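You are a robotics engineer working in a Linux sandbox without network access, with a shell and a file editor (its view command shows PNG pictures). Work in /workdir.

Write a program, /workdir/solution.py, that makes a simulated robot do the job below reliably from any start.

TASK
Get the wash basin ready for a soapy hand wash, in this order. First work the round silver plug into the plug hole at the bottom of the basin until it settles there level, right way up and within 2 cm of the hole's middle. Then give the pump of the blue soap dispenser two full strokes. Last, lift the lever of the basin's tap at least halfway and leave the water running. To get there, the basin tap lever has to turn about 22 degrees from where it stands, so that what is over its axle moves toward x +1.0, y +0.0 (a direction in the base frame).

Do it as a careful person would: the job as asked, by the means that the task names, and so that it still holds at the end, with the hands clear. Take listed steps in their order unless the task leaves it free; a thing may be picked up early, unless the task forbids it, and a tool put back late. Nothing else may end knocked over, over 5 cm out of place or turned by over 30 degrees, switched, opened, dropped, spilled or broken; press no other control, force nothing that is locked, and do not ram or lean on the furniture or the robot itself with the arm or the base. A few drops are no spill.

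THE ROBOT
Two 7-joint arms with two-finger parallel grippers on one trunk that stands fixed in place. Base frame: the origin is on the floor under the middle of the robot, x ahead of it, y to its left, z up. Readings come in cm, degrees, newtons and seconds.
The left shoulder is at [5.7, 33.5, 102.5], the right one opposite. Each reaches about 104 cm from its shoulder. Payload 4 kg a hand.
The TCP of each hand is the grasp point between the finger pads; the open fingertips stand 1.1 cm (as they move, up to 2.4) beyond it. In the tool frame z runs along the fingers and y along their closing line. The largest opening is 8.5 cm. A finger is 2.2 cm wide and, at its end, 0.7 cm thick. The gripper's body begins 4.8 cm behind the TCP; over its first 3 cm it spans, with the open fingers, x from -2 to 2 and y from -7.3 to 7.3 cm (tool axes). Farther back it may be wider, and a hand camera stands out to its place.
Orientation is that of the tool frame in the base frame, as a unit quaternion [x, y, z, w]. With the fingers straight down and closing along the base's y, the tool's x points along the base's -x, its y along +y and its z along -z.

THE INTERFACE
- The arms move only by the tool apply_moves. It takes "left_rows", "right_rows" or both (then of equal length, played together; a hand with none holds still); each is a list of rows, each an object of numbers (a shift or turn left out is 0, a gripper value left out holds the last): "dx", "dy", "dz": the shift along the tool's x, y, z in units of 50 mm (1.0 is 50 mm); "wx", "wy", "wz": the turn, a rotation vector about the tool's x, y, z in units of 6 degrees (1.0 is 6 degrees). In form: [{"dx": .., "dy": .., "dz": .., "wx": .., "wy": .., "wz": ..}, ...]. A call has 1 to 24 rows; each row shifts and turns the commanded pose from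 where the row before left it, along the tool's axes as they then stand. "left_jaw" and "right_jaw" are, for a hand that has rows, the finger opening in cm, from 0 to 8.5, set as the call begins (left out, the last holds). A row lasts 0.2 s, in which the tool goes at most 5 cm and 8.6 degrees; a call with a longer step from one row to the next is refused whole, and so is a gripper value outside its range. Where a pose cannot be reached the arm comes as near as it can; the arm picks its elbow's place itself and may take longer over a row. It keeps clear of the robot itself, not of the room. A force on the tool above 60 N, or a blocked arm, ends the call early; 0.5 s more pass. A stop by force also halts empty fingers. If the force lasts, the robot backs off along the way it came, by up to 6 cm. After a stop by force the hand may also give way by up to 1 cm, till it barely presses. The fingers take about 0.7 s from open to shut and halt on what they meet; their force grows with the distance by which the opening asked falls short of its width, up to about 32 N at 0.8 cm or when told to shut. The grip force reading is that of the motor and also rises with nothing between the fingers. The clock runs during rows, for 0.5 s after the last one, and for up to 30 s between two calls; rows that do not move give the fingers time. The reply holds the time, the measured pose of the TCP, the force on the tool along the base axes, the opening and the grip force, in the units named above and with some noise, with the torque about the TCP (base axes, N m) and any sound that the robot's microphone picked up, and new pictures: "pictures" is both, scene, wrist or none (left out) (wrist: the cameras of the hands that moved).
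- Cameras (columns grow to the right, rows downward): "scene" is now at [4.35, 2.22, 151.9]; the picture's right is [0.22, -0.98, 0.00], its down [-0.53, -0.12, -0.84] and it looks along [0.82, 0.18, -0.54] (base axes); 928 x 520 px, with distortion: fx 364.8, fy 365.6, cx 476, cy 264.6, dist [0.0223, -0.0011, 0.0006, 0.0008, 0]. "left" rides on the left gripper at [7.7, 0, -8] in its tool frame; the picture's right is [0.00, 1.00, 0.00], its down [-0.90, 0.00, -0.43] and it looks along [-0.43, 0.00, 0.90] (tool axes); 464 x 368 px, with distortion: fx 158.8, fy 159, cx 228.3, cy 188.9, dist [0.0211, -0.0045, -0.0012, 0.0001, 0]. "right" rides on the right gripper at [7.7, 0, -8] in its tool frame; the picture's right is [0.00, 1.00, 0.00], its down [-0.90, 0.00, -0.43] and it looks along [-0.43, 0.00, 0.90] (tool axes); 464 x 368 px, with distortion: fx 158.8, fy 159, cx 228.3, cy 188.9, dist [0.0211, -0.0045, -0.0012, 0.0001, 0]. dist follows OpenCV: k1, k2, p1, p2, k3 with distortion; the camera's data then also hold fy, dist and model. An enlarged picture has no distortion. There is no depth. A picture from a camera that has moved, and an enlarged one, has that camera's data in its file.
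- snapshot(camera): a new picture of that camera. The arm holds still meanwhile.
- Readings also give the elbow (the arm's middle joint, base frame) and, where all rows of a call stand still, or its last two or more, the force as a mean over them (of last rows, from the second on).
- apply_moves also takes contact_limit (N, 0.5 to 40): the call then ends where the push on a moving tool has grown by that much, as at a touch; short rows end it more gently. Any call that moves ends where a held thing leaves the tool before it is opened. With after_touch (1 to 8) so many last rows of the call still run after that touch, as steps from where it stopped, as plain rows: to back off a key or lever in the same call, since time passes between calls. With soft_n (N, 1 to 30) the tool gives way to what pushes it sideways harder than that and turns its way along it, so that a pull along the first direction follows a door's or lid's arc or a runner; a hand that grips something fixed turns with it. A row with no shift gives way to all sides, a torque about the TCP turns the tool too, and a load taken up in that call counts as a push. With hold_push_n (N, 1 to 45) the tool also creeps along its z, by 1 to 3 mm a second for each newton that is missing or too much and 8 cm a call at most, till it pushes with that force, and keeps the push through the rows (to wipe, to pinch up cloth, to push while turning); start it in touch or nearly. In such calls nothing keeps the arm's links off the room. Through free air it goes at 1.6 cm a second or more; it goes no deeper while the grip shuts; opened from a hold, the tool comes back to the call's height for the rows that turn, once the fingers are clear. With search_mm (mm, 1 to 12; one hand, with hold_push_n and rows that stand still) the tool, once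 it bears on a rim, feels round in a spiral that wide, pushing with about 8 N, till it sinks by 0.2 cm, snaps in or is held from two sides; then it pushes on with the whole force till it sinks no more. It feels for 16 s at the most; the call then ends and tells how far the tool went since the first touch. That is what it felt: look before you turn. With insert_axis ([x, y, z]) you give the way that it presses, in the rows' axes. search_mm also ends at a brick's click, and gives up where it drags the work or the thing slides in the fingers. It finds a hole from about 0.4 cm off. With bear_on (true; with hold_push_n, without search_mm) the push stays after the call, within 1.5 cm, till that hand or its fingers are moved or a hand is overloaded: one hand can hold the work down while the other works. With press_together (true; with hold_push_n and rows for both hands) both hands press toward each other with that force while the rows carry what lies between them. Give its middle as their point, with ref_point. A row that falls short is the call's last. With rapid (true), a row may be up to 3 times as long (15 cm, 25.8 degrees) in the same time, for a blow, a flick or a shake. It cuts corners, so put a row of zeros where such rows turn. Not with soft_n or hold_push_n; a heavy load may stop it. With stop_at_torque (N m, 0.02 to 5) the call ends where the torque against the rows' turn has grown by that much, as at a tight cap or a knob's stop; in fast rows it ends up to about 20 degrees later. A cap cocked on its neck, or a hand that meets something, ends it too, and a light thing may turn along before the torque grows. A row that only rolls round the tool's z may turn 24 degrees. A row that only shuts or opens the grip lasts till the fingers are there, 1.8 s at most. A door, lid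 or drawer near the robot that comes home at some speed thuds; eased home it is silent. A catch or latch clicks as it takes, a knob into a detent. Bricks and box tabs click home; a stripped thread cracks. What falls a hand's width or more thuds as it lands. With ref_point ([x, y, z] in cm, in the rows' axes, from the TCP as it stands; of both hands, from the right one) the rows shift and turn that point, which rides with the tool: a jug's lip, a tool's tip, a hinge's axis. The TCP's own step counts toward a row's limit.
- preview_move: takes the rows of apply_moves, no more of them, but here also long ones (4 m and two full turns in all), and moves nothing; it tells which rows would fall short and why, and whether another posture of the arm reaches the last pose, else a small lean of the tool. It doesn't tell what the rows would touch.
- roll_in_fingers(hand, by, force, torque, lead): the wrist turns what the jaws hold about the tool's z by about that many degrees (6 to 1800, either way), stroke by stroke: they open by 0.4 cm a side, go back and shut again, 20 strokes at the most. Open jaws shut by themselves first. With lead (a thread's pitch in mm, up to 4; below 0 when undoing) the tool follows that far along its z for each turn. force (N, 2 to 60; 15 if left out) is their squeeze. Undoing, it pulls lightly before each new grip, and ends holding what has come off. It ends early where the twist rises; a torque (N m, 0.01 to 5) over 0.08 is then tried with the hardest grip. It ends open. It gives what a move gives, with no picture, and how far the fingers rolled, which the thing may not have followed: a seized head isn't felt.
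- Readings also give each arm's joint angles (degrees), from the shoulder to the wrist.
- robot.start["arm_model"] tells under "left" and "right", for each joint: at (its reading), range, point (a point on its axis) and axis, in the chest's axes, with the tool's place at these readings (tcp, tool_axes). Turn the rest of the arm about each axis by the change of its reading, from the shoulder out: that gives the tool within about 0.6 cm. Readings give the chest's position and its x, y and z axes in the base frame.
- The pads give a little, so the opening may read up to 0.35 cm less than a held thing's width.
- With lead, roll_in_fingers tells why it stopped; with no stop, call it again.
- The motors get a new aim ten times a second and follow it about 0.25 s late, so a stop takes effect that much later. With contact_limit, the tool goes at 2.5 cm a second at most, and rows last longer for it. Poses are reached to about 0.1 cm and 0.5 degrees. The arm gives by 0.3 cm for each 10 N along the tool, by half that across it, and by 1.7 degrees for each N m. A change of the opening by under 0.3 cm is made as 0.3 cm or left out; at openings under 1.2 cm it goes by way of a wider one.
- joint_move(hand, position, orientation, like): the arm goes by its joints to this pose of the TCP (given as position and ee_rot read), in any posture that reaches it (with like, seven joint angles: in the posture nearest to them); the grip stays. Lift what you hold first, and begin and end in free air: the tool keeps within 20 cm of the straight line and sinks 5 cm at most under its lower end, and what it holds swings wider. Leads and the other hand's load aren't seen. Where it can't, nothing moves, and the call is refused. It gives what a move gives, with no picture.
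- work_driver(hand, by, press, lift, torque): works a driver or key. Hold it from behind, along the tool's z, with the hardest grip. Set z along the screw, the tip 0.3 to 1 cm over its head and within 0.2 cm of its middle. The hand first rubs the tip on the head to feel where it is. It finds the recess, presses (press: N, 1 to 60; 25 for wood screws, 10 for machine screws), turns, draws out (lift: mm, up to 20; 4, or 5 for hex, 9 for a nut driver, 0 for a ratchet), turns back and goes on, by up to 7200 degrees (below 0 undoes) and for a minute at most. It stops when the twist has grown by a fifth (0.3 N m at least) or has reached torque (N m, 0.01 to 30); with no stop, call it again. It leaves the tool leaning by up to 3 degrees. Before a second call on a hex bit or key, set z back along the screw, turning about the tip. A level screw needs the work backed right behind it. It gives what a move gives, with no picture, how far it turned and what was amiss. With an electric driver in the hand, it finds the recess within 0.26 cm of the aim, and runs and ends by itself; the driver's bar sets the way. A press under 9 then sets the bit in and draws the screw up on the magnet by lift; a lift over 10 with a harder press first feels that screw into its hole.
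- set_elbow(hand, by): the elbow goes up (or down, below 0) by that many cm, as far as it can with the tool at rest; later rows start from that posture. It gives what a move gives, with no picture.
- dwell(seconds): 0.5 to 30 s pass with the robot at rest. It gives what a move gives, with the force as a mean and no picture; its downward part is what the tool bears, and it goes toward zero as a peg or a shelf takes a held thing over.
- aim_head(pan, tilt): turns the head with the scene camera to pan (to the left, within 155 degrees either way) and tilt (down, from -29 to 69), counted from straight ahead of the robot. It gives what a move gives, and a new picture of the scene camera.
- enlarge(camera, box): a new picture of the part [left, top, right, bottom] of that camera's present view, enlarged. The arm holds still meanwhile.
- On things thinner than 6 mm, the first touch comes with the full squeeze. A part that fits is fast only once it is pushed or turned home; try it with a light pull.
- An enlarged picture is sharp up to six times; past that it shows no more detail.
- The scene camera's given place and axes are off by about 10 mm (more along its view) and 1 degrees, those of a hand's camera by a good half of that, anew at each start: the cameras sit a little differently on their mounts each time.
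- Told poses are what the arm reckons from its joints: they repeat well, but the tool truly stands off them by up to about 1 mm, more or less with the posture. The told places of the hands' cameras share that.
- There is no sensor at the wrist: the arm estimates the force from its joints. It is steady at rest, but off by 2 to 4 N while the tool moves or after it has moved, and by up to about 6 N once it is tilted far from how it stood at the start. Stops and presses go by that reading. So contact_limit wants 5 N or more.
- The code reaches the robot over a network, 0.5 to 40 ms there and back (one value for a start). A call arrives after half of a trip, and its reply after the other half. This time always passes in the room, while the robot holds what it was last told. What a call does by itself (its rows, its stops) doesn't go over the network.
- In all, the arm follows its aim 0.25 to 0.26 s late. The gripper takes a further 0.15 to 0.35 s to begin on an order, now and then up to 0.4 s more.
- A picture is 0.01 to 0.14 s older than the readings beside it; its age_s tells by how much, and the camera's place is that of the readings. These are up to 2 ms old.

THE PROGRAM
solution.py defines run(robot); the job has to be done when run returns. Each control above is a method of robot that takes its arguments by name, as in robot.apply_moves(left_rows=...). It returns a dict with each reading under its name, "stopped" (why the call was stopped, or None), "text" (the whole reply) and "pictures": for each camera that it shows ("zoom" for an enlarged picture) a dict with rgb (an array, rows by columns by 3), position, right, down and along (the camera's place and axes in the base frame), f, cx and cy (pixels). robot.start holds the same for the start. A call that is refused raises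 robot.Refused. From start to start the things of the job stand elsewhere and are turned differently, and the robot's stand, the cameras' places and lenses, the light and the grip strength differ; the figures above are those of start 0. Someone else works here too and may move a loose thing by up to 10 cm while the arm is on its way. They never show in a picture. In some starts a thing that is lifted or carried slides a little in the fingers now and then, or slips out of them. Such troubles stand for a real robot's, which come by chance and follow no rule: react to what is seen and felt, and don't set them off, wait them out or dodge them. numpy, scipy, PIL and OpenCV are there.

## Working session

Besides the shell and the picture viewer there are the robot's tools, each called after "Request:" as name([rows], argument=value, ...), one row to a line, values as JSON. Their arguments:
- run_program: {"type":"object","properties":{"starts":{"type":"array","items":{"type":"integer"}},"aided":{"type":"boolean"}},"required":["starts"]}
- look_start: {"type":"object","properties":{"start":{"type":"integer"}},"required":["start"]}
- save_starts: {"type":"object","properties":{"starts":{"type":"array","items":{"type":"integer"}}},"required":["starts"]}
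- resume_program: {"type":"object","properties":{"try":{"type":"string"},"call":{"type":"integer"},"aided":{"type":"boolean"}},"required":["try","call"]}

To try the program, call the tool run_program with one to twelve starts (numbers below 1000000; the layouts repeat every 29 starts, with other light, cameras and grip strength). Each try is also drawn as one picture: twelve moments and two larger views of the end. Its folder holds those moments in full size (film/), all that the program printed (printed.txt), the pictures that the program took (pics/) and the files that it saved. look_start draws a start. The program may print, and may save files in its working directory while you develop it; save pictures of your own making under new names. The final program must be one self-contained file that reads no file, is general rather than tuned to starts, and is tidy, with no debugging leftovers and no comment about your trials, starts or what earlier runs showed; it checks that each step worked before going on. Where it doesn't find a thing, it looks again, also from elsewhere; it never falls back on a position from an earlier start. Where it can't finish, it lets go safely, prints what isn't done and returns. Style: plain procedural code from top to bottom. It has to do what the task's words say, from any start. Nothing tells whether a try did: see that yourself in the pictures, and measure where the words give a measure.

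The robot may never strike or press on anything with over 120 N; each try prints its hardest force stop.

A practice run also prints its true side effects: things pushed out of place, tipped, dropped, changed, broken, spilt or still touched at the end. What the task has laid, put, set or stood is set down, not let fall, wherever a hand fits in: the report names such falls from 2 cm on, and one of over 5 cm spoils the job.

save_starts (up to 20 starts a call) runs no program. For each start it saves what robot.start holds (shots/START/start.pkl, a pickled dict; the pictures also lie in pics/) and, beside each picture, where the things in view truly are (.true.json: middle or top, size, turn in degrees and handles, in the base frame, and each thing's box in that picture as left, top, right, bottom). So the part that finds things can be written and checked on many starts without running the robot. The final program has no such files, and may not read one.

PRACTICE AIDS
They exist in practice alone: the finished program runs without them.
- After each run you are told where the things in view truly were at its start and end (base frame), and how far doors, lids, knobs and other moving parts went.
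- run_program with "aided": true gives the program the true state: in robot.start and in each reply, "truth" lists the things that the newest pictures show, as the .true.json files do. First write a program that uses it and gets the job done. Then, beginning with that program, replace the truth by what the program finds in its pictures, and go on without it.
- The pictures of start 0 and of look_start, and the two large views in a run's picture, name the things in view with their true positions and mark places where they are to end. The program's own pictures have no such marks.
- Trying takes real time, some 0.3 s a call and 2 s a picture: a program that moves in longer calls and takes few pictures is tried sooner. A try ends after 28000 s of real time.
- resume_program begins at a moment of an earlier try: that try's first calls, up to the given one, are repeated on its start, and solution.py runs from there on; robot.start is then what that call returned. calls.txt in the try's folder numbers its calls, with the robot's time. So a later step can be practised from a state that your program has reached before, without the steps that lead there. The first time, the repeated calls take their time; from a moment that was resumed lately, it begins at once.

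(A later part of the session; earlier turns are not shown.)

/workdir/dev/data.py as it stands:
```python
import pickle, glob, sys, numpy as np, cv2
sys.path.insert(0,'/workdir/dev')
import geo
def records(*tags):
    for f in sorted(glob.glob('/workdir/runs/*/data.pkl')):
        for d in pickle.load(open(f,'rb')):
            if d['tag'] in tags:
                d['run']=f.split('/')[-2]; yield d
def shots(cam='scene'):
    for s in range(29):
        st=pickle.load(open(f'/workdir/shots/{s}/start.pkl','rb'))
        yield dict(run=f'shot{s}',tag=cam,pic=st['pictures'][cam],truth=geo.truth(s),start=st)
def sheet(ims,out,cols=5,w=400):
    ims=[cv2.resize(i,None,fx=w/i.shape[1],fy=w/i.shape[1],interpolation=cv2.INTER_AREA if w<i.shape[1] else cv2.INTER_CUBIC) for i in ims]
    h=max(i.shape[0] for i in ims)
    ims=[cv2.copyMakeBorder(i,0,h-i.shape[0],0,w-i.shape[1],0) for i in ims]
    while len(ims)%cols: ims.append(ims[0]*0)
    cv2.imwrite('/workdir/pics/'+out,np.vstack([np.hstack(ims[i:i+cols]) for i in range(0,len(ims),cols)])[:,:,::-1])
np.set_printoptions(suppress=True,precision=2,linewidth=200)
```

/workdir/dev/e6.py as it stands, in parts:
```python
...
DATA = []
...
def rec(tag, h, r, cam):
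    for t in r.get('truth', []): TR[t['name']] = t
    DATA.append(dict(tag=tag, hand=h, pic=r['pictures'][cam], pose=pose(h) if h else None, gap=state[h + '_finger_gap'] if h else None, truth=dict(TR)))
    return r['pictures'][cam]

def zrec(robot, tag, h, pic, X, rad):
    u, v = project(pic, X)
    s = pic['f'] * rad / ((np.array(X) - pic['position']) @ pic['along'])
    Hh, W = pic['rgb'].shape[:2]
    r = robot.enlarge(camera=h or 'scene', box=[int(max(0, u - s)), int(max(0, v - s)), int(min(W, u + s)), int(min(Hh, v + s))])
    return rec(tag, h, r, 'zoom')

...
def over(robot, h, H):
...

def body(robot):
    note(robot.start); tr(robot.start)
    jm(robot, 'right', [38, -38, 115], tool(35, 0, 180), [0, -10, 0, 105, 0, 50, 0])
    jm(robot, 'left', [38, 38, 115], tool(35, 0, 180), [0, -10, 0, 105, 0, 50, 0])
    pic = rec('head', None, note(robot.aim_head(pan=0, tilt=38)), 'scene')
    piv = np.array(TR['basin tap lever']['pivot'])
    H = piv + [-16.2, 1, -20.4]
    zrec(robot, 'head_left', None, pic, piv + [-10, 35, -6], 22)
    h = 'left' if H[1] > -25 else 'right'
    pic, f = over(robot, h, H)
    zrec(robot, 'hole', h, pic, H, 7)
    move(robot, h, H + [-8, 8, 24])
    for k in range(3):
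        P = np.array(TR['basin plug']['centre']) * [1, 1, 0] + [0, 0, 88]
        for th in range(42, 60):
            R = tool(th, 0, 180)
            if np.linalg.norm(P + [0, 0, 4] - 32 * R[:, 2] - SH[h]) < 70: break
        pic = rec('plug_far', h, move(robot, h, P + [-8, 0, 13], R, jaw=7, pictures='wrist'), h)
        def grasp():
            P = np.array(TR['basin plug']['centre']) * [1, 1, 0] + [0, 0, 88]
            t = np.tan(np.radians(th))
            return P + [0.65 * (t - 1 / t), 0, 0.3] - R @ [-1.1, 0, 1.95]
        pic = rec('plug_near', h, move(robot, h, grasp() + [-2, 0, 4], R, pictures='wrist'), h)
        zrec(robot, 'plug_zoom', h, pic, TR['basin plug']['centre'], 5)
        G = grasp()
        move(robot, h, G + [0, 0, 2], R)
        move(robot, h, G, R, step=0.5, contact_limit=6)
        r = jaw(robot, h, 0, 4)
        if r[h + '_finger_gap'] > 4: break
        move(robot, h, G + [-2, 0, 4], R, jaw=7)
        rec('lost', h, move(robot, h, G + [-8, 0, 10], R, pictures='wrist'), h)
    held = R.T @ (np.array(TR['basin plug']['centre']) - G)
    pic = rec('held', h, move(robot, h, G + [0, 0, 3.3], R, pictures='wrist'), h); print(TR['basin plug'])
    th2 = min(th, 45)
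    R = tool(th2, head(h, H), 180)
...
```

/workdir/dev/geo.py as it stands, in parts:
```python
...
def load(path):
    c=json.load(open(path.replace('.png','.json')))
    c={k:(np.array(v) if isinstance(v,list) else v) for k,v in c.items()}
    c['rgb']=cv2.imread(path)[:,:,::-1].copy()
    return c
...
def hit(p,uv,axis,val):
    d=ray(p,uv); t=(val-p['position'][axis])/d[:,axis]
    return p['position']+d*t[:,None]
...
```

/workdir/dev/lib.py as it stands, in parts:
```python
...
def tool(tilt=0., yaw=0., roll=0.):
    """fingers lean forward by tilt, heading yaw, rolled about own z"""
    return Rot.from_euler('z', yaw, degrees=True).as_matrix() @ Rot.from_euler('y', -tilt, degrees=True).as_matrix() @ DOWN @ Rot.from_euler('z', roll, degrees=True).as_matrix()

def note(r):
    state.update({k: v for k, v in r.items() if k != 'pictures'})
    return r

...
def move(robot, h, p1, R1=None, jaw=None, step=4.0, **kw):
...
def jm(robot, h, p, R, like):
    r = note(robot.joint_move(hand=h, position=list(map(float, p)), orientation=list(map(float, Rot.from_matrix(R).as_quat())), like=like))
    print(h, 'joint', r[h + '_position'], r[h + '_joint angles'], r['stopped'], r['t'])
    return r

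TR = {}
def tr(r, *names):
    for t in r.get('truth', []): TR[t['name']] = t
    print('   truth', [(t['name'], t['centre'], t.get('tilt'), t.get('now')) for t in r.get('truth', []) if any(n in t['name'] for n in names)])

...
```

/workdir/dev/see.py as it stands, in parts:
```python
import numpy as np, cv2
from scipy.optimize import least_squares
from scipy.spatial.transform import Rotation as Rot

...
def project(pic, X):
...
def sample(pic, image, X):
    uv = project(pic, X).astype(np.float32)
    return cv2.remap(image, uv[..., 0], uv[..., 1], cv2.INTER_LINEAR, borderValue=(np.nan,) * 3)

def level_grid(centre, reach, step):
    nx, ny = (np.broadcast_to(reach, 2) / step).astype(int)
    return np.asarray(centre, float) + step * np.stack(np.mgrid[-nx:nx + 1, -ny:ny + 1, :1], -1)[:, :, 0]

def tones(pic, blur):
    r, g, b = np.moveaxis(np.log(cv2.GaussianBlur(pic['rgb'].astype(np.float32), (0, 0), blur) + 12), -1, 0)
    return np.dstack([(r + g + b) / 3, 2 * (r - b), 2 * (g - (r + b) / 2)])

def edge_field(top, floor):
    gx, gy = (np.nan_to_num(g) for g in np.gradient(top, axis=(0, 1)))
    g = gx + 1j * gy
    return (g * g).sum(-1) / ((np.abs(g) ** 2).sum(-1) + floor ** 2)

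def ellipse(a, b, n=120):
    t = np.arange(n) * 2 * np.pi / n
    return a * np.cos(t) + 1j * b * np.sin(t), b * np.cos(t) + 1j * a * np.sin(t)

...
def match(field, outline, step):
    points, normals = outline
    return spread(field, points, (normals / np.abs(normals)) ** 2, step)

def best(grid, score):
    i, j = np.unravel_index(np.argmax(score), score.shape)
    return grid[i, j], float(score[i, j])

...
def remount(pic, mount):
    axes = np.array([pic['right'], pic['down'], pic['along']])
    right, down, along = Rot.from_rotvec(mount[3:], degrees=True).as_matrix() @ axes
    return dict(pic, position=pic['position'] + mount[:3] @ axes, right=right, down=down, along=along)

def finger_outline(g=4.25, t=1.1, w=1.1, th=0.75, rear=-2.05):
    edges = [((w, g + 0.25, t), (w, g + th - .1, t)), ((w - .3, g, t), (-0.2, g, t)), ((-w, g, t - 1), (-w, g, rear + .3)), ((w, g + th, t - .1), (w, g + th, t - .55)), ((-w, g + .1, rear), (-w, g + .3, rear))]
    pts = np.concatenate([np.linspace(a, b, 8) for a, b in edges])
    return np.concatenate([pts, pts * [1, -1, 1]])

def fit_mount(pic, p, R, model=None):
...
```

View /workdir/pics/a.png

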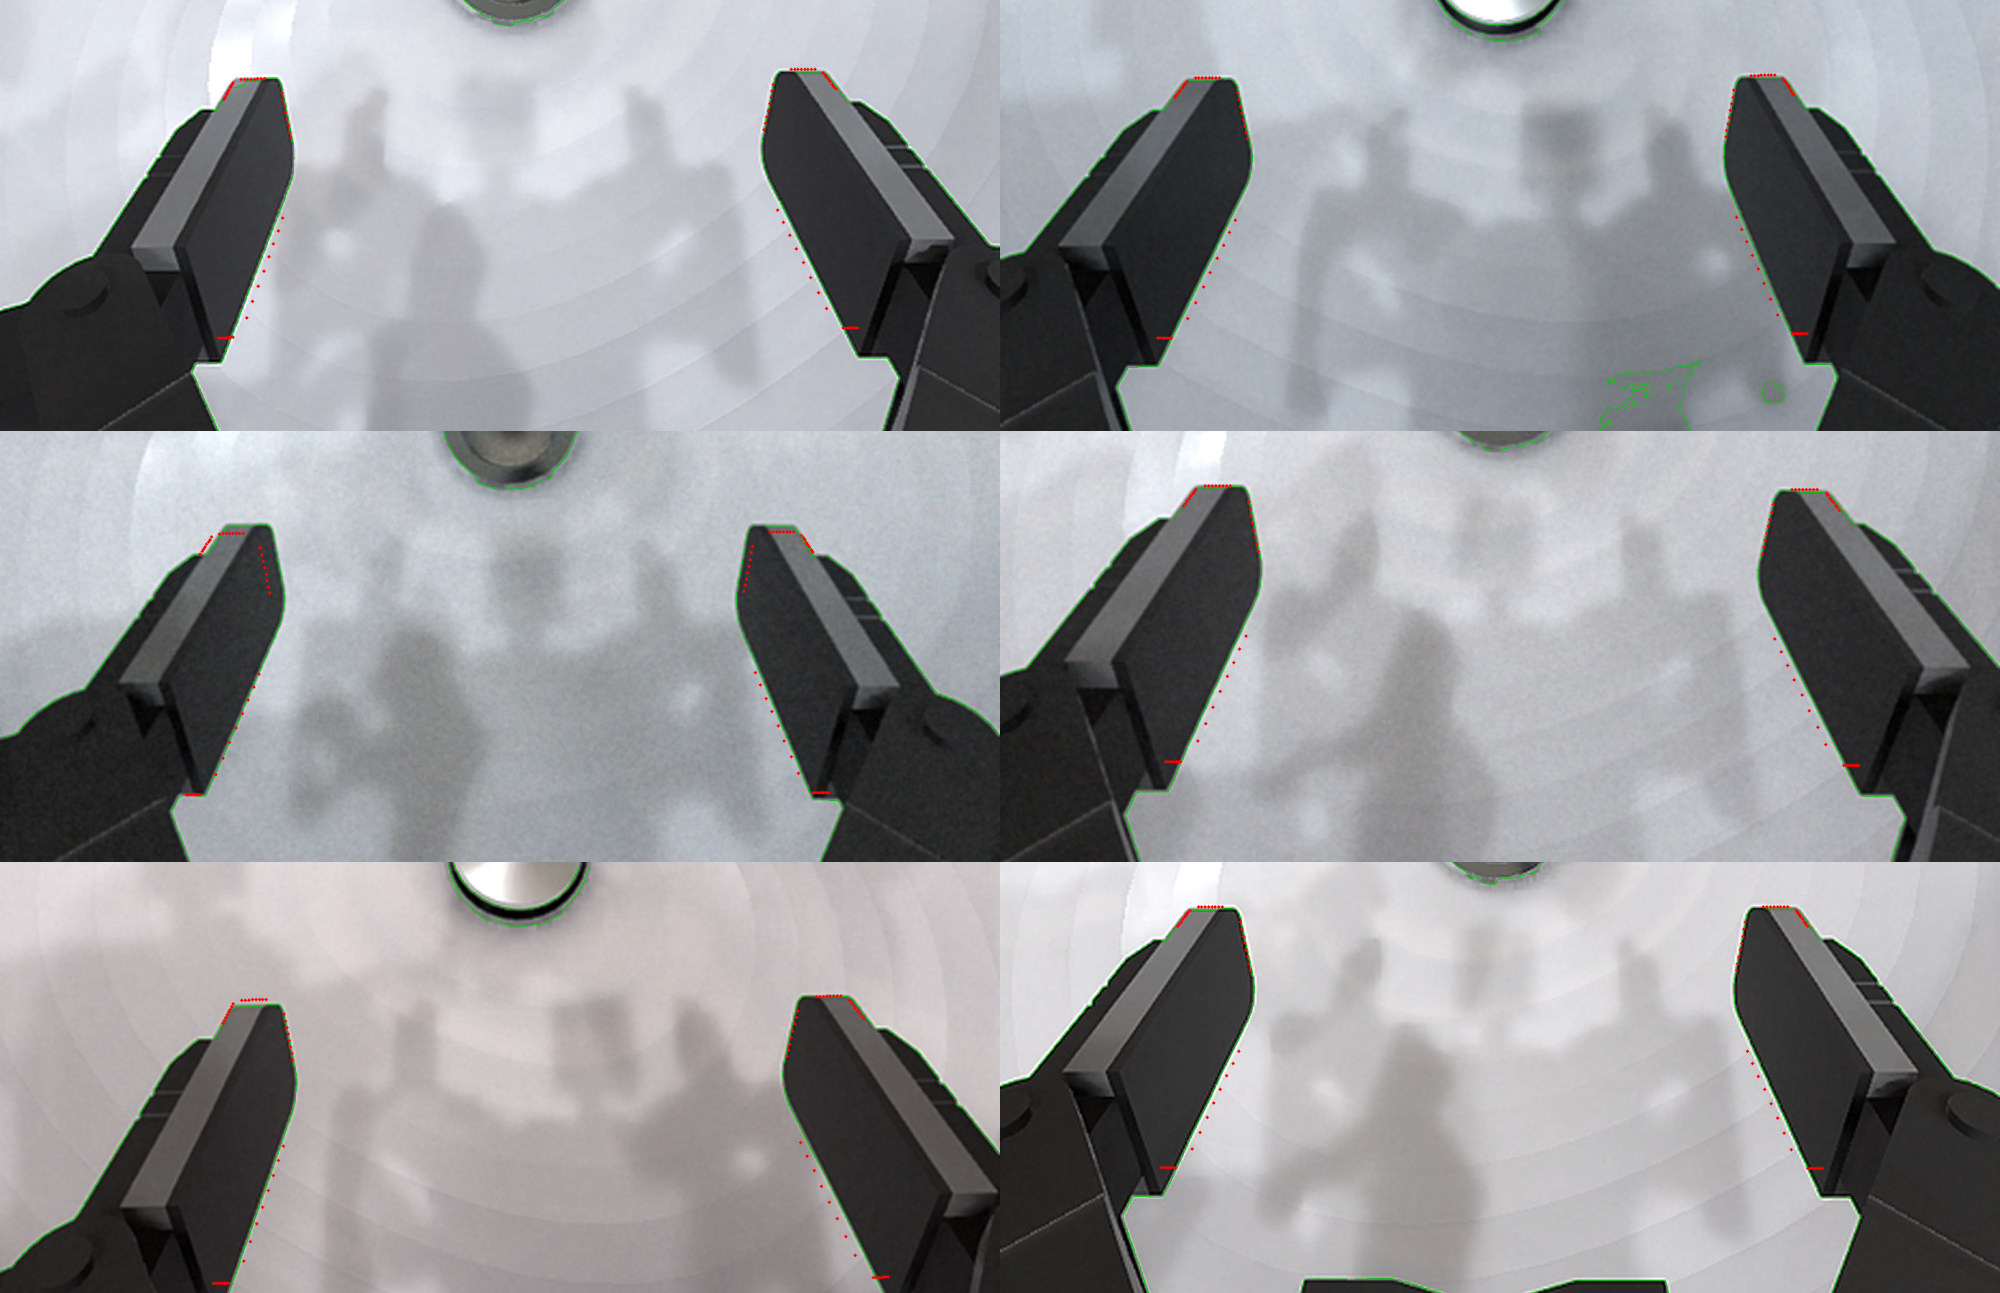

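```bash
cd /workdir && python - <<'E'
s=open('dev/e6.py').read()
head=s[:s.index('def body')]
open('dev/e10.py','w').write(head+'''
def body(robot):
    note(robot.start); tr(robot.start)
    jm(robot, 'right', [38, -38, 115], tool(35, 0, 180), [0, -10, 0, 105, 0, 50, 0])
    jm(robot, 'left', [38, 38, 115], tool(35, 0, 180), [0, -10, 0, 105, 0, 50, 0])
    pic = rec('head', None, note(robot.aim_head(pan=0, tilt=38)), 'scene')
    piv = np.array(TR['basin tap lever']['pivot'])
    H = piv + [-16.2, 1, -20.4]
    zrec(robot, 'head_left', None, pic, piv + [-10, 35, -6], 22)
    for h in ('left', 'right'):
        pic, f = over(robot, h, H)
        zrec(robot, 'cal', h, pic, H, 6)
        for tilt, yaw, roll, off in ((42, 0, 0, (-4, 0, 6)), (42, 0, 45, (-6, 0, 11)), (42, 0, -45, (-6, 0, 11)), (20, 0, 0, (-9, 0, 13)), (25, 30, 0, (-8, -3, 12)), (25, -30, 0, (-8, 3, 12)),
                                     (58, 0, 0, (-6, 0, 13)), (35, 0, 0, (-9, 8, 19)), (35, 0, 0, (-9, -8, 19))):
            pic = rec('calw', h, move(robot, h, H + off, tool(tilt, head(h, H) + yaw, 180 + roll), pictures='wrist'), h)
            zrec(robot, 'cal', h, pic, H, 6)
        move(robot, h, H - 14 * f + [0, 0, 28], tool(42, head(h, H), 180))
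        move(robot, h, [40, 36 if h == 'left' else -36, 114], tool(35, 0, 180))

def run(robot):
    import io, contextlib
    try:
        with contextlib.redirect_stdout(io.StringIO()):
            body(robot)
    finally:
        pickle.dump(DATA, open('data.pkl', 'wb'))
''')
E
cat dev/lib.py dev/e10.py > solution.py
```

```text
(no output)
```

Request:
run_program(starts=[1,3,5], aided=true)

```text
start 1: the program ran to its end; ended at 73 s after 52 calls; force stops 0; side effects: none; picture: runs/017_start1/film.png
truly, at the start (base frame, cm): basin plug middle [80.5, 39.8, 89.0], turned 56.0 degrees; soap dispenser pump middle [97.2, -22.7, 105.7], slid to -0.0 (shut 0.0, open 1.4); basin tap lever middle [91.6, -5.5, 95.7], turned to -0.0 degrees (shut 0.0, open 28.0)
truly, at the end (base frame, cm): basin plug middle [80.5, 39.8, 89.0], turned 56.0 degrees; soap dispenser pump middle [97.2, -22.7, 105.7], slid to -0.0 (shut 0.0, open 1.4); basin tap lever middle [91.6, -5.5, 95.7], turned to -0.0 degrees (shut 0.0, open 28.0)
truly, parts that move: soap dispenser pump slides from 0 (shut) to 14 (open) mm: -0 at the start, -0 to -0 on the way, -0 at the end; basin tap lever turns from 0 (shut) to 28 (open) degrees: -0 at the start, -0 to -0 on the way, -0 at the end; vanity centre door turns from 0 (shut) to 88 (open) degrees: 0 at the start, 0 to 0 on the way, 0 at the end; vanity fourth door turns from 0 (shut) to 88 (open) degrees: 0 at the start, 0 to 0 on the way, 0 at the end; vanity second door turns from 0 (shut) to 88 (open) degrees: 0 at the start, 0 to 0 on the way, 0 at the end; shower gel flip cap turns from 0 (shut) to 130 (open) degrees: -0 at the start, -0 to -0 on the way, -0 at the end; shampoo flip cap turns from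 0 (shut) to 130 (open) degrees: -0 at the start, -0 to -0 on the way, -0 at the end

start 3: the program ran to its end; ended at 75 s after 52 calls; force stops 0; side effects: none; picture: runs/017_start3/film.png
truly, at the start (base frame, cm): basin plug middle [88.7, 43.6, 89.0], turned 23.0 degrees; soap dispenser pump middle [98.9, -16.0, 105.7], slid to -0.0 (shut 0.0, open 1.4); basin tap lever middle [91.6, 4.5, 95.7], turned to -0.0 degrees (shut 0.0, open 28.0)
truly, at the end (base frame, cm): basin plug middle [88.7, 43.6, 89.0], turned 23.0 degrees; soap dispenser pump middle [98.9, -16.0, 105.7], slid to -0.0 (shut 0.0, open 1.4); basin tap lever middle [91.6, 4.5, 95.7], turned to -0.0 degrees (shut 0.0, open 28.0)
truly, parts that move: soap dispenser pump slides from 0 (shut) to 14 (open) mm: -0 at the start, -0 to -0 on the way, -0 at the end; basin tap lever turns from 0 (shut) to 28 (open) degrees: -0 at the start, -0 to -0 on the way, -0 at the end; vanity centre door turns from 0 (shut) to 88 (open) degrees: 0 at the start, 0 to 0 on the way, 0 at the end; vanity second door turns from 0 (shut) to 88 (open) degrees: 0 at the start, 0 to 0 on the way, 0 at the end; vanity fourth door turns from 0 (shut) to 88 (open) degrees: 0 at the start, 0 to 0 on the way, 0 at the end; shower gel flip cap turns from 0 (shut) to 130 (open) degrees: -0 at the start, -0 to -0 on the way, -0 at the end

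start 5: the program ran to its end; ended at 75 s after 52 calls; force stops 0; side effects: none; picture: runs/017_start5/film.png
truly, at the start (base frame, cm): basin plug middle [85.3, 39.9, 89.0], turned 133.0 degrees; soap dispenser pump middle [98.9, -19.4, 105.7], slid to -0.0 (shut 0.0, open 1.4); basin tap lever middle [91.6, -5.5, 95.7], turned to -0.0 degrees (shut 0.0, open 28.0)
truly, at the end (base frame, cm): basin plug middle [85.3, 39.9, 89.0], turned 133.0 degrees; soap dispenser pump middle [98.9, -19.4, 105.7], slid to -0.0 (shut 0.0, open 1.4); basin tap lever middle [91.6, -5.5, 95.7], turned to -0.0 degrees (shut 0.0, open 28.0)
truly, parts that move: soap dispenser pump slides from 0 (shut) to 14 (open) mm: -0 at the start, -0 to -0 on the way, -0 at the end; basin tap lever turns from 0 (shut) to 28 (open) degrees: -0 at the start, -0 to -0 on the way, -0 at the end; vanity second door turns from 0 (shut) to 88 (open) degrees: 0 at the start, 0 to 0 on the way, 0 at the end; vanity centre door turns from 0 (shut) to 88 (open) degrees: 0 at the start, 0 to 0 on the way, 0 at the end; vanity fourth door turns from 0 (shut) to 88 (open) degrees: 0 at the start, 0 to 0 on the way, 0 at the end; shower gel flip cap turns from 0 (shut) to 130 (open) degrees: -0 at the start, -0 to -0 on the way, -0 at the end; shampoo flip cap turns from 0 (shut) to 130 (open) degrees: -0 at the start, -0 to -0 on the way, -0 at the end
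```

```bash
cd /workdir/dev && cat > t6.py <<'E'
from data import *
from see import *
import collections
def ring_px(pic,C,r,z,span=0.25):
    # sub-pixel edge points of a circle, as pixels
    t=np.arange(72)*2*np.pi/72; n=np.c_[np.cos(t),np.sin(t),0*t]
    rs=np.arange(r-span-.06,r+span+.06,0.01)
    X=np.r_[C[:2],z]+n[:,None]*rs[None,:,None]
    im=sample(pic,tones(pic,0.8),X)[...,0]
    g=np.abs(im[:,6:]-im[:,:-6]); k=np.argmax(np.nan_to_num(g),1)
    ok=np.nan_to_num(g).max(1)>0.04
    return project(pic,X[np.arange(72),k+3])[ok]
G=collections.defaultdict(list)
for d in records('cal','fingers'):
    if d['run'].startswith('017'): G[d['run'],d['hand']].append(d)
ims=[]; CAL={}
for key,ds in G.items():
    fin=ds[0]; ds=ds[1:]
    H=np.array(ds[0]['truth']['basin tap lever']['pivot'])+[-16.2,1,-20.4]
    m,_,_=fit_mount(fin['pic'],*fin['pose']); m0=m.copy()
    x=np.r_[m,H[:2],75,2.95]
    obs=[]
    for d in ds:
        pic=remount(d['pic'],m); grid=level_grid([H[0],H[1],75],6,0.05)
        F=edge_field(sample(pic,tones(pic,0.8),grid),0.02)
        c,s=best(grid,match(F,ellipse(2.95,2.95),0.05)+match(F,ellipse(2.15,2.15),0.05))
        obs.append((ring_px(pic,c,2.95,75,0.12),ring_px(pic,c,2.15,75,0.12)))
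    def res(x):
        out=[]
        for d,o in zip(ds,obs):
            pic=remount(d['pic'],x[:6])
            for uv,z,r in ((o[0],x[8],x[9]),(o[1],x[10],x[11])):
                out.append(np.linalg.norm(geo.hit(pic,uv,2,z)[:,:2]-x[6:8],axis=1)-r)
        return np.concatenate(out)/0.03
    f=least_squares(res,np.r_[x,75,2.15],loss='cauchy')
    print(key,'finger',m0,'bundle',f.x[:6],'dH',f.x[6:8]-H[:2],f.x[8:],np.median(abs(f.fun))*.03)
    CAL[key]=f.x[:6]
    if len(ims)<20:
      for d,o in zip(ds,obs):
        im=cv2.resize(d['pic']['rgb'],None,fx=2,fy=2)
        for u,v in np.concatenate(o)*2+.5: cv2.circle(im,(int(u),int(v)),2,(255,0,0),-1)
        ims.append(im)
pickle.dump(CAL,open('cal.pkl','wb'))
sheet(ims,'a.png',5,400)
E
python t6.py
```

```text
('017_start1', 'left') finger [ 0.15 -0.34 -0.23  0.1   0.35  0.03] bundle [ 0.03 -0.16 -0.21 -0.03 -0.04  0.13] dH [ 0.03 -0.03] [74.99  2.88 74.83  2.18] 0.014896776142161672
('017_start1', 'right') finger [ 0.14 -0.5   0.44  0.46 -0.26 -0.29] bundle [ 0.03 -0.3   0.46 -0.04 -0.52  0.26] dH [0.14 0.1 ] [75.06  2.89 74.91  2.18] 0.019500259490291327
('017_start3', 'left') finger [ 0.23 -0.52 -0.2   0.26 -0.1   0.12] bundle [ 0.41 -0.31 -0.16  0.21  0.44  0.13] dH [-0.02 -0.12] [75.05  2.87 74.88  2.18] 0.017564834955723363
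('017_start3', 'right') finger [ 0.06 -0.75  0.91  0.13  0.02 -0.23] bundle [ 0.04 -0.57  0.8   0.01 -0.2   0.17] dH [ 0.03 -0.03] [75.06  2.89 74.91  2.19] 0.01630359760998923
('017_start5', 'left') finger [ 0.   -0.14 -0.16 -0.04  0.15 -0.11] bundle [ 0.   -0.03 -0.51  0.3  -0.04 -0.52] dH [-0.02 -0.14] [74.98  2.89 74.88  2.18] 0.02053588716720922
('017_start5', 'right') finger [ 0.03 -0.99  1.03  1.19 -0.61  0.55] bundle [ 0.36 -0.52  0.93 -0.3   0.69  0.05] dH [ 0.01 -0.05] [74.96  2.9  74.82  2.19] 0.016085087831122946
```

View /workdir/pics/a.png

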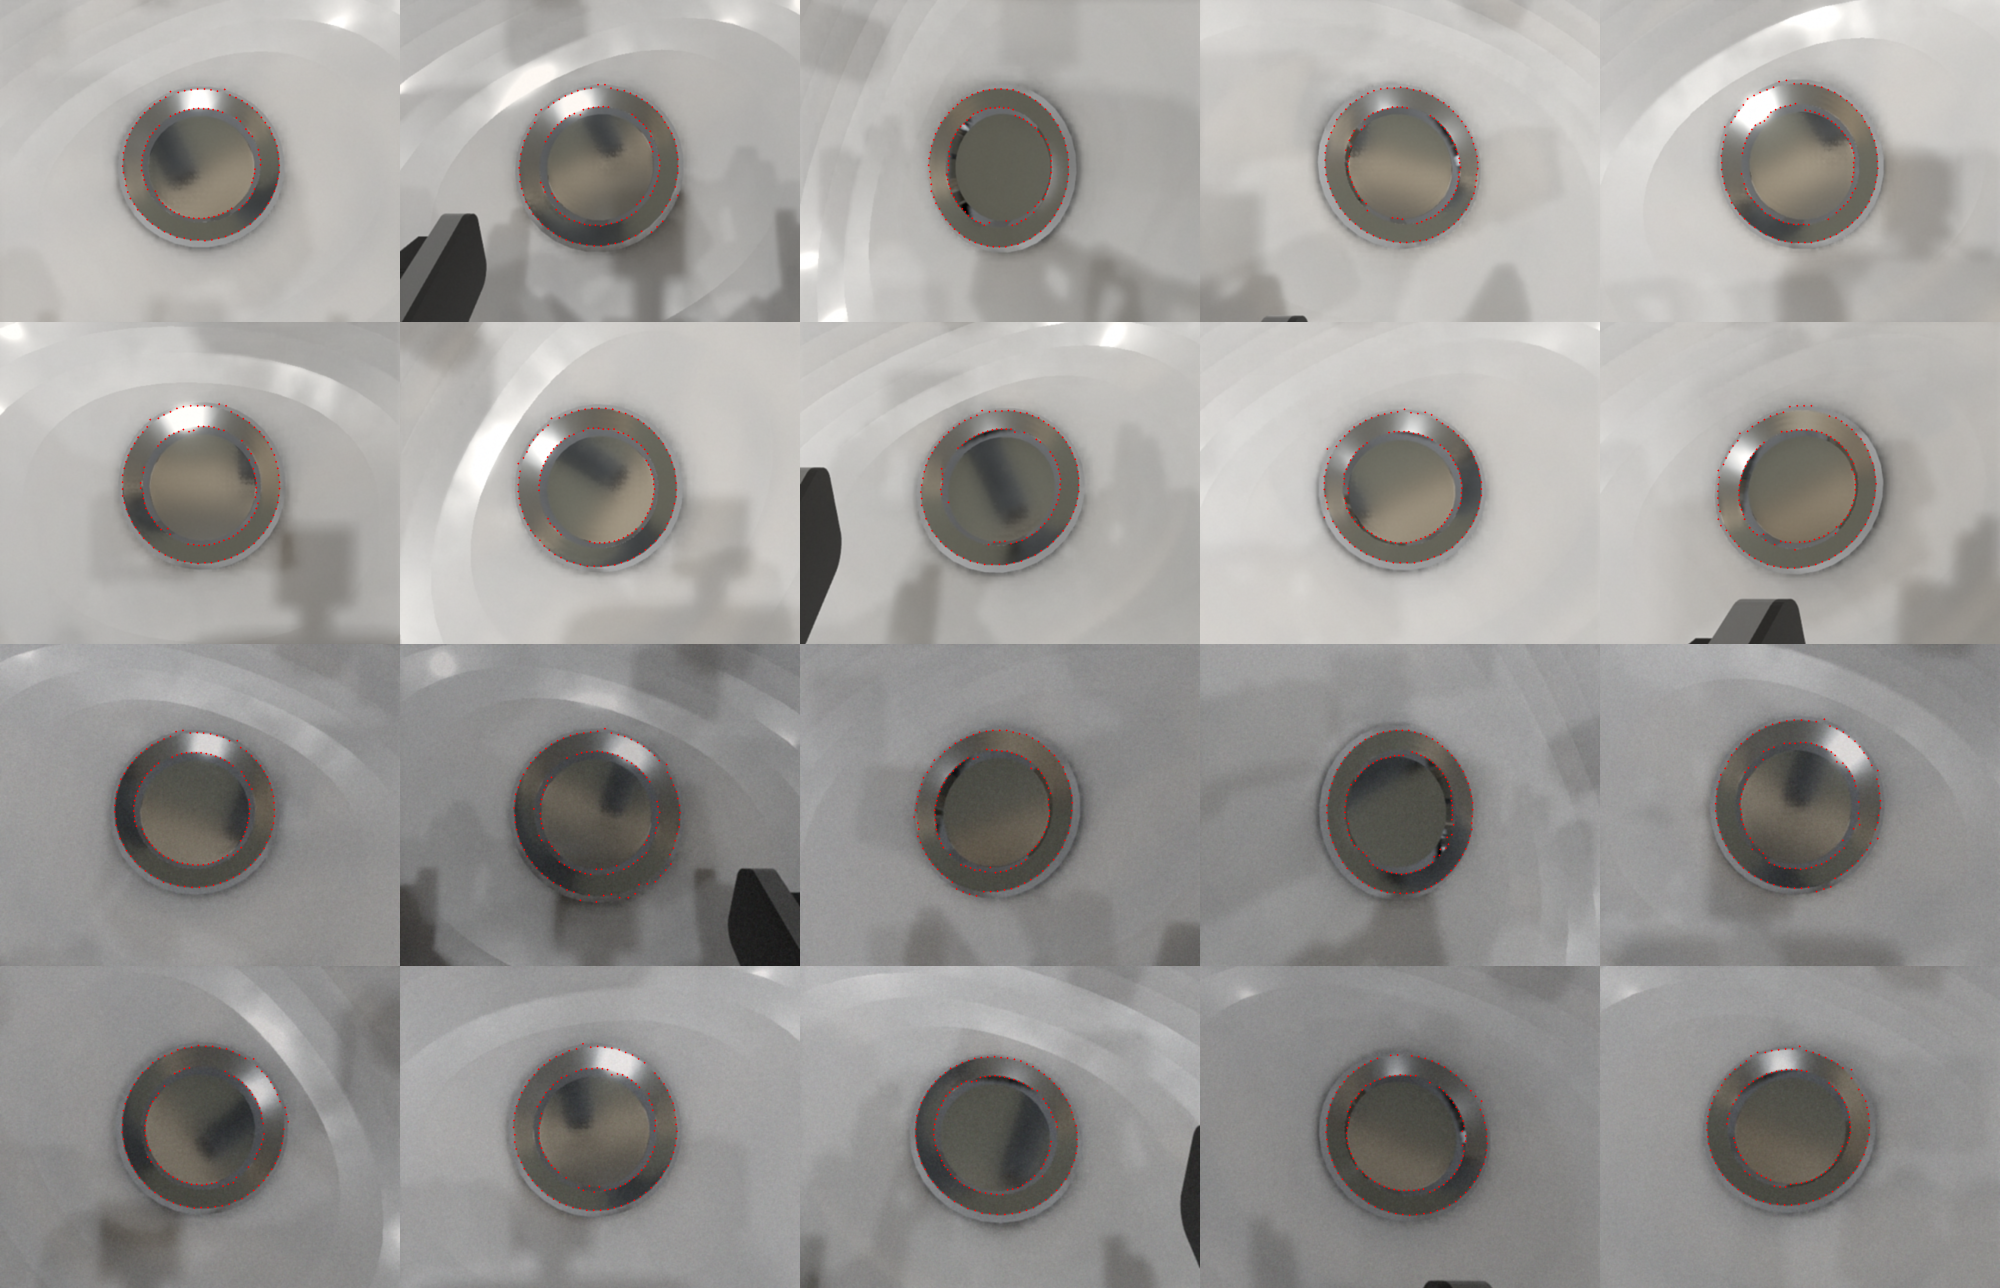

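```bash
cd /workdir/dev && cat > t7.py <<'E'
from data import *
from see import *
from scipy.ndimage import map_coordinates
CAL=pickle.load(open('cal.pkl','rb'))
def model(q):
    top,tip,low,rear,out,g=q
    edges=[((top,g+.25,tip),(top,out-.1,tip)),((top-.3,g,tip),(-.2,g,tip)),((low,g,0),(low,g,rear+.3)),((top,out,tip-.1),(top,out,tip-.55)),((low,g+.1,rear),(low,g+.3,rear))]
    pts=np.concatenate([np.linspace(a,b,8) for a,b in edges]); return np.concatenate([pts,pts*[1,-1,1]])
D=[]
for d in records('fingers'):
    pic=d['pic']
    grey = cv2.GaussianBlur(pic['rgb'].astype(np.float32).mean(-1), (0, 0), 0.7)
    grey = cv2.resize(grey, None, fx=3, fy=3, interpolation=cv2.INTER_LINEAR)
    light, dark = np.percentile(grey, (60, 8))
    mask = np.uint8(grey < dark + 0.6 * (light - dark))
    d['dist'] = (cv2.distanceTransform(1 - mask, cv2.DIST_L2, 5) - cv2.distanceTransform(mask, cv2.DIST_L2, 5)) / 3
    D.append(d)
def off(d,m,q):
    p,R=d['pose']
    uv=project(remount(d['pic'],m),p+model(q)@R.T)*3+1
    return map_coordinates(d['dist'],uv.T[::-1],order=1,mode='nearest')
C=[d for d in D if (d['run'],d['hand']) in CAL]
def res(x):
    q=np.r_[x[:5],4.25]; out=[]
    for i,d in enumerate(C):
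        e=x[5+6*i:11+6*i]
        out+= [off(d,CAL[d['run'],d['hand']]+e,q), e/[.03,.03,.03,.1,.1,.1]]
    return np.concatenate(out)
f=least_squares(res,np.r_[1.1,1.1,-1.0,-2.6,5.0,np.zeros(6*len(C))+1e-3],loss='soft_l1',x_scale=.1,diff_step=None)
print(f.x[:5]); print(f.x[5:].reshape(-1,6))
q=np.r_[f.x[:5],4.25]
for d in D:
    m,r,_=fit_mount(d['pic'],*d['pose'],model(q))
    print(d['run'],d['hand'],m,abs(r).mean().round(2),r.reshape(10,8).mean(1),CAL.get((d['run'],d['hand']),m)-m)
E
python t7.py
```

```text
[ 0.87  1.13 -1.05 -2.6   5.08]
[[ 0.02  0.01 -0.01 -0.06 -0.    0.08]
 [-0.    0.03 -0.04  0.04  0.01  0.02]
 [-0.04 -0.02 -0.03 -0.12 -0.03 -0.23]
 [-0.04 -0.01  0.15 -0.05  0.   -0.21]
 [ 0.03  0.03 -0.02  0.    0.01  0.08]
 [-0.03 -0.06  0.04 -0.06 -0.03 -0.07]]
011_start2 left [-0.26  0.41 -0.21  0.12  0.7  -1.03] 0.38 [-0.56 -0.24 -0.16 -0.44 -0.22  0.21  0.14  0.03  0.81  0.13] [0. 0. 0. 0. 0. 0.]
011_start2 right [ 0.29  0.33  0.01  0.45  0.08 -0.1 ] 0.35 [-0.67  0.06 -0.53  0.06 -0.11 -0.35 -0.39 -0.52 -0.41 -0.17] [0. 0. 0. 0. 0. 0.]
011_start24 right [-0.14 -0.03 -0.34  0.1  -0.3  -0.11] 2.13 [-2.79 -1.7  -0.39  0.53  1.99 -2.84 -4.43 -0.8   1.74  3.59] [0. 0. 0. 0. 0. 0.]
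011_start27 left [-0.18  0.79  0.6   0.4  -0.06  0.37] 0.23 [-0.04 -0.17 -0.17 -0.37  0.05 -0.32 -0.04  0.18  0.34 -0.11] [0. 0. 0. 0. 0. 0.]
011_start27 right [-0.56 -0.56  0.32  0.19  0.09 -0.99] 0.28 [-0.12 -0.46 -0.24 -0.54 -0.17 -0.13 -0.12  0.14  0.32 -0.23] [0. 0. 0. 0. 0. 0.]
011_start8 left [ 0.2   0.94  0.15  0.33  0.19 -0.01] 0.34 [-0.66 -0.3  -0.36 -0.13 -0.41 -0.22 -0.35 -0.39 -0.17 -0.11] [0. 0. 0. 0. 0. 0.]
011_start8 right [ 0.13  0.08  0.09  0.58 -0.11  0.44] 0.34 [-0.23 -0.32 -0.43 -0.13 -0.14 -0.43 -0.66 -0.46 -0.24 -0.13] [0. 0. 0. 0. 0. 0.]
017_start1 left [ 0.05 -0.14 -0.22 -0.16 -0.05  0.23] 0.32 [ 0.14  0.16  0.4   0.22 -0.04  0.01  0.19  0.55  0.4   0.1 ] [-0.02 -0.02  0.01  0.13  0.01 -0.1 ]
017_start1 right [ 0.12 -0.27  0.42 -0.05 -0.16  0.07] 0.28 [-0.21  0.11 -0.49 -0.11  0.05  0.1  -0.17 -0.13 -0.32 -0.03] [-0.09 -0.03  0.05  0.01 -0.36  0.18]
017_start3 left [ 0.32 -0.26 -0.21 -0.23  0.23 -0.02] 0.36 [-0.19  0.39  0.37  0.58 -0.05  0.06  0.38  0.24  0.37  0.11] [ 0.09 -0.04  0.05  0.45  0.21  0.14]
017_start3 right [-0.01 -0.61  0.97  0.13 -0.25 -0.01] 0.38 [-0.03 -0.29 -0.43 -0.59 -0.02  0.02 -0.52 -0.34 -0.7  -0.11] [ 0.05  0.04 -0.16 -0.12  0.05  0.19]
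017_start5 left [-0.03  0.01 -0.25 -0.13 -0.03  0.08] 2.4 [-3.8  -4.75 -0.72  1.15  3.69 -2.6  -2.19 -0.35  1.35  2.78] [ 0.03 -0.04 -0.27  0.42 -0.01 -0.59]
017_start5 right [ 0.32 -0.78  1.05  0.84  0.59  0.04] 0.4 [-0.3  -0.33 -0.24 -0.04 -0.45  0.22 -0.8  -0.22 -0.44 -0.21] [ 0.05  0.26 -0.12 -1.13  0.1   0.01]
```

```bash
cd /workdir/dev && python - <<'E'
s=open('see.py').read()
s=s[:s.index('def finger_outline')]
s=s.replace("from scipy.optimize import least_squares\n","from scipy.ndimage import map_coordinates\n")
s+='''
PAD_EDGES = [((0.87, 4.5, 1.13), (0.87, 4.98, 1.13)), ((0.57, 4.25, 1.13), (-0.2, 4.25, 1.13)),
             ((-1.05, 4.25, 0), (-1.05, 4.25, -2.3)), ((0.87, 5.08, 1.03), (0.87, 5.08, 0.58)),
             ((-1.05, 4.35, -2.6), (-1.05, 4.55, -2.6))]

def fit_mount(pic, p, R):
    grey = cv2.GaussianBlur(pic['rgb'].astype(np.float32).mean(-1), (0, 0), 0.7)
    grey = cv2.resize(grey, None, fx=3, fy=3)
    light, dark = np.percentile(grey, (60, 8))
    mask = np.uint8(grey < dark + 0.6 * (light - dark))
    distance = (cv2.distanceTransform(1 - mask, cv2.DIST_L2, 5) - cv2.distanceTransform(mask, cv2.DIST_L2, 5)) / 3
    pad = np.concatenate([np.linspace(a, b, 8) for a, b in PAD_EDGES])
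    pads = p + np.concatenate([pad, pad * [1, -1, 1]]) @ R.T

    def misses(cam, X):
        return map_coordinates(distance, (project(cam, X) * 3 + 1).T[::-1], order=1, mode='nearest').T

    shifts = np.mgrid[-1.6:1.65:0.1, -1.6:1.65:0.1, -1.6:1.65:0.2].reshape(3, -1).T
    moved = pads - (shifts @ np.array([pic['right'], pic['down'], pic['along']]))[:, None]
    mount = np.r_[shifts[np.minimum(abs(misses(pic, moved)), 5).sum(1).argmin()], 0, 0, 0]
    for _ in range(12):
        miss = misses(remount(pic, mount), pads)
        J = np.array([misses(remount(pic, mount + d), pads) - misses(remount(pic, mount - d), pads)
                      for d in 0.02 * np.eye(6)]).T / 0.04
        weight = 1 / (1 + miss ** 2)
        prior = 12 * np.eye(6)
        mount -= np.linalg.solve(J.T * weight @ J + prior, J.T * weight @ miss + prior @ mount)
    return mount, np.abs(miss).mean()
'''
open('see.py','w').write(s)
E
cat > t7.py <<'E'
from data import *
from see import *
import time
CAL=pickle.load(open('cal.pkl','rb'))
M={}
for d in records('fingers'):
    t=time.time();m,r=fit_mount(d['pic'],*d['pose']); M[d['run'],d['hand']]=m
    print(d['run'],d['hand'],m,r.round(2),CAL.get((d['run'],d['hand']),m)-m,round(time.time()-t,2))
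pickle.dump(M,open('mounts.pkl','wb'))
E_=[]
for d in records('hole','cal','over'):
    H=np.array(d['truth']['basin tap lever']['pivot'])+[-16.2,1,-20.4]
    if d['truth']['basin plug']['centre'][2]<80: continue
    pic=remount(d['pic'],M[d['run'],d['hand']]); grid=level_grid([H[0],H[1],75],9,0.05)
    F=edge_field(sample(pic,tones(pic,0.8),grid),0.02)
    c,s=best(grid,match(F,ellipse(2.89,2.89),0.05)+.5*match(F,ellipse(2.18,2.18),0.05))
    E_.append((c-H)[:2])
    if d['tag']!='cal': print(d['run'],d['tag'],d['hand'],(c-H)[:2],round(s,2))
print(np.mean(E_,0),np.std(E_,0),np.abs(E_).max(0))
E
python t7.py
```

```text
011_start2 left [-0.35  0.46 -0.21 -0.13  0.34 -0.82] 0.5 [0. 0. 0. 0. 0. 0.] 0.34
011_start2 right [ 0.27  0.44 -0.01 -0.15  0.01 -0.05] 0.43 [0. 0. 0. 0. 0. 0.] 0.19
011_start24 right [-0.09  0.08 -0.63 -0.11  0.21  0.18] 0.38 [0. 0. 0. 0. 0. 0.] 0.2
011_start27 left [-0.17  0.88  0.58 -0.12 -0.    0.33] 0.29 [0. 0. 0. 0. 0. 0.] 0.21
011_start27 right [-0.63 -0.5   0.3  -0.11 -0.18 -0.85] 0.35 [0. 0. 0. 0. 0. 0.] 0.2
011_start8 left [0.19 0.99 0.14 0.07 0.17 0.03] 0.36 [0. 0. 0. 0. 0. 0.] 0.2
011_start8 right [ 0.16  0.2   0.06 -0.04  0.01  0.4 ] 0.41 [0. 0. 0. 0. 0. 0.] 0.19
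017_start1 left [ 0.09 -0.15 -0.22 -0.09  0.13  0.15] 0.35 [-0.06 -0.01  0.01  0.06 -0.16 -0.02] 0.2
017_start1 right [ 0.15 -0.26  0.42 -0.06 -0.02 -0.  ] 0.29 [-0.12 -0.04  0.05  0.01 -0.49  0.26] 0.19
017_start3 left [ 0.25 -0.35 -0.18  0.21 -0.01  0.13] 0.44 [ 0.16  0.04  0.03 -0.    0.45  0.  ] 0.21
017_start3 right [-0.01 -0.57  0.95 -0.07 -0.24 -0.01] 0.38 [ 0.05  0.   -0.15  0.09  0.04  0.18] 0.22
017_start5 left [ 0.05  0.05 -0.56  0.07  0.04 -0.41] 0.47 [-0.05 -0.08  0.04  0.22 -0.09 -0.1 ] 0.22
017_start5 right [ 0.17 -0.62  0.97 -0.13 -0.02  0.33] 0.59 [ 0.2   0.1  -0.04 -0.16  0.71 -0.28] 0.22
011_start2 over left [ 0.2 -0.2] 1.09
011_start2 hole left [ 0.15 -0.25] 1.3
011_start24 over right [0.  0.1] 0.97
011_start24 hole right [-0.1  0. ] 1.27
011_start27 over left [0.35 0.  ] 1.01
011_start27 hole left [0.25 0.  ] 1.28
011_start8 over left [ 0.15 -0.05] 1.06
011_start8 hole left [ 0.1 -0.1] 1.31
017_start1 over left [0.2 0. ] 0.99
017_start1 over right [0.2  0.25] 0.94
017_start3 over left [ 0.05 -0.15] 0.93
017_start3 over right [0.1 0.1] 0.96
017_start5 over left [ 0.1 -0.1] 0.97
017_start5 over right [ 0.1 -0.1] 1.03
[ 0.05 -0.05] [0.07 0.12] [0.35 0.25]
```

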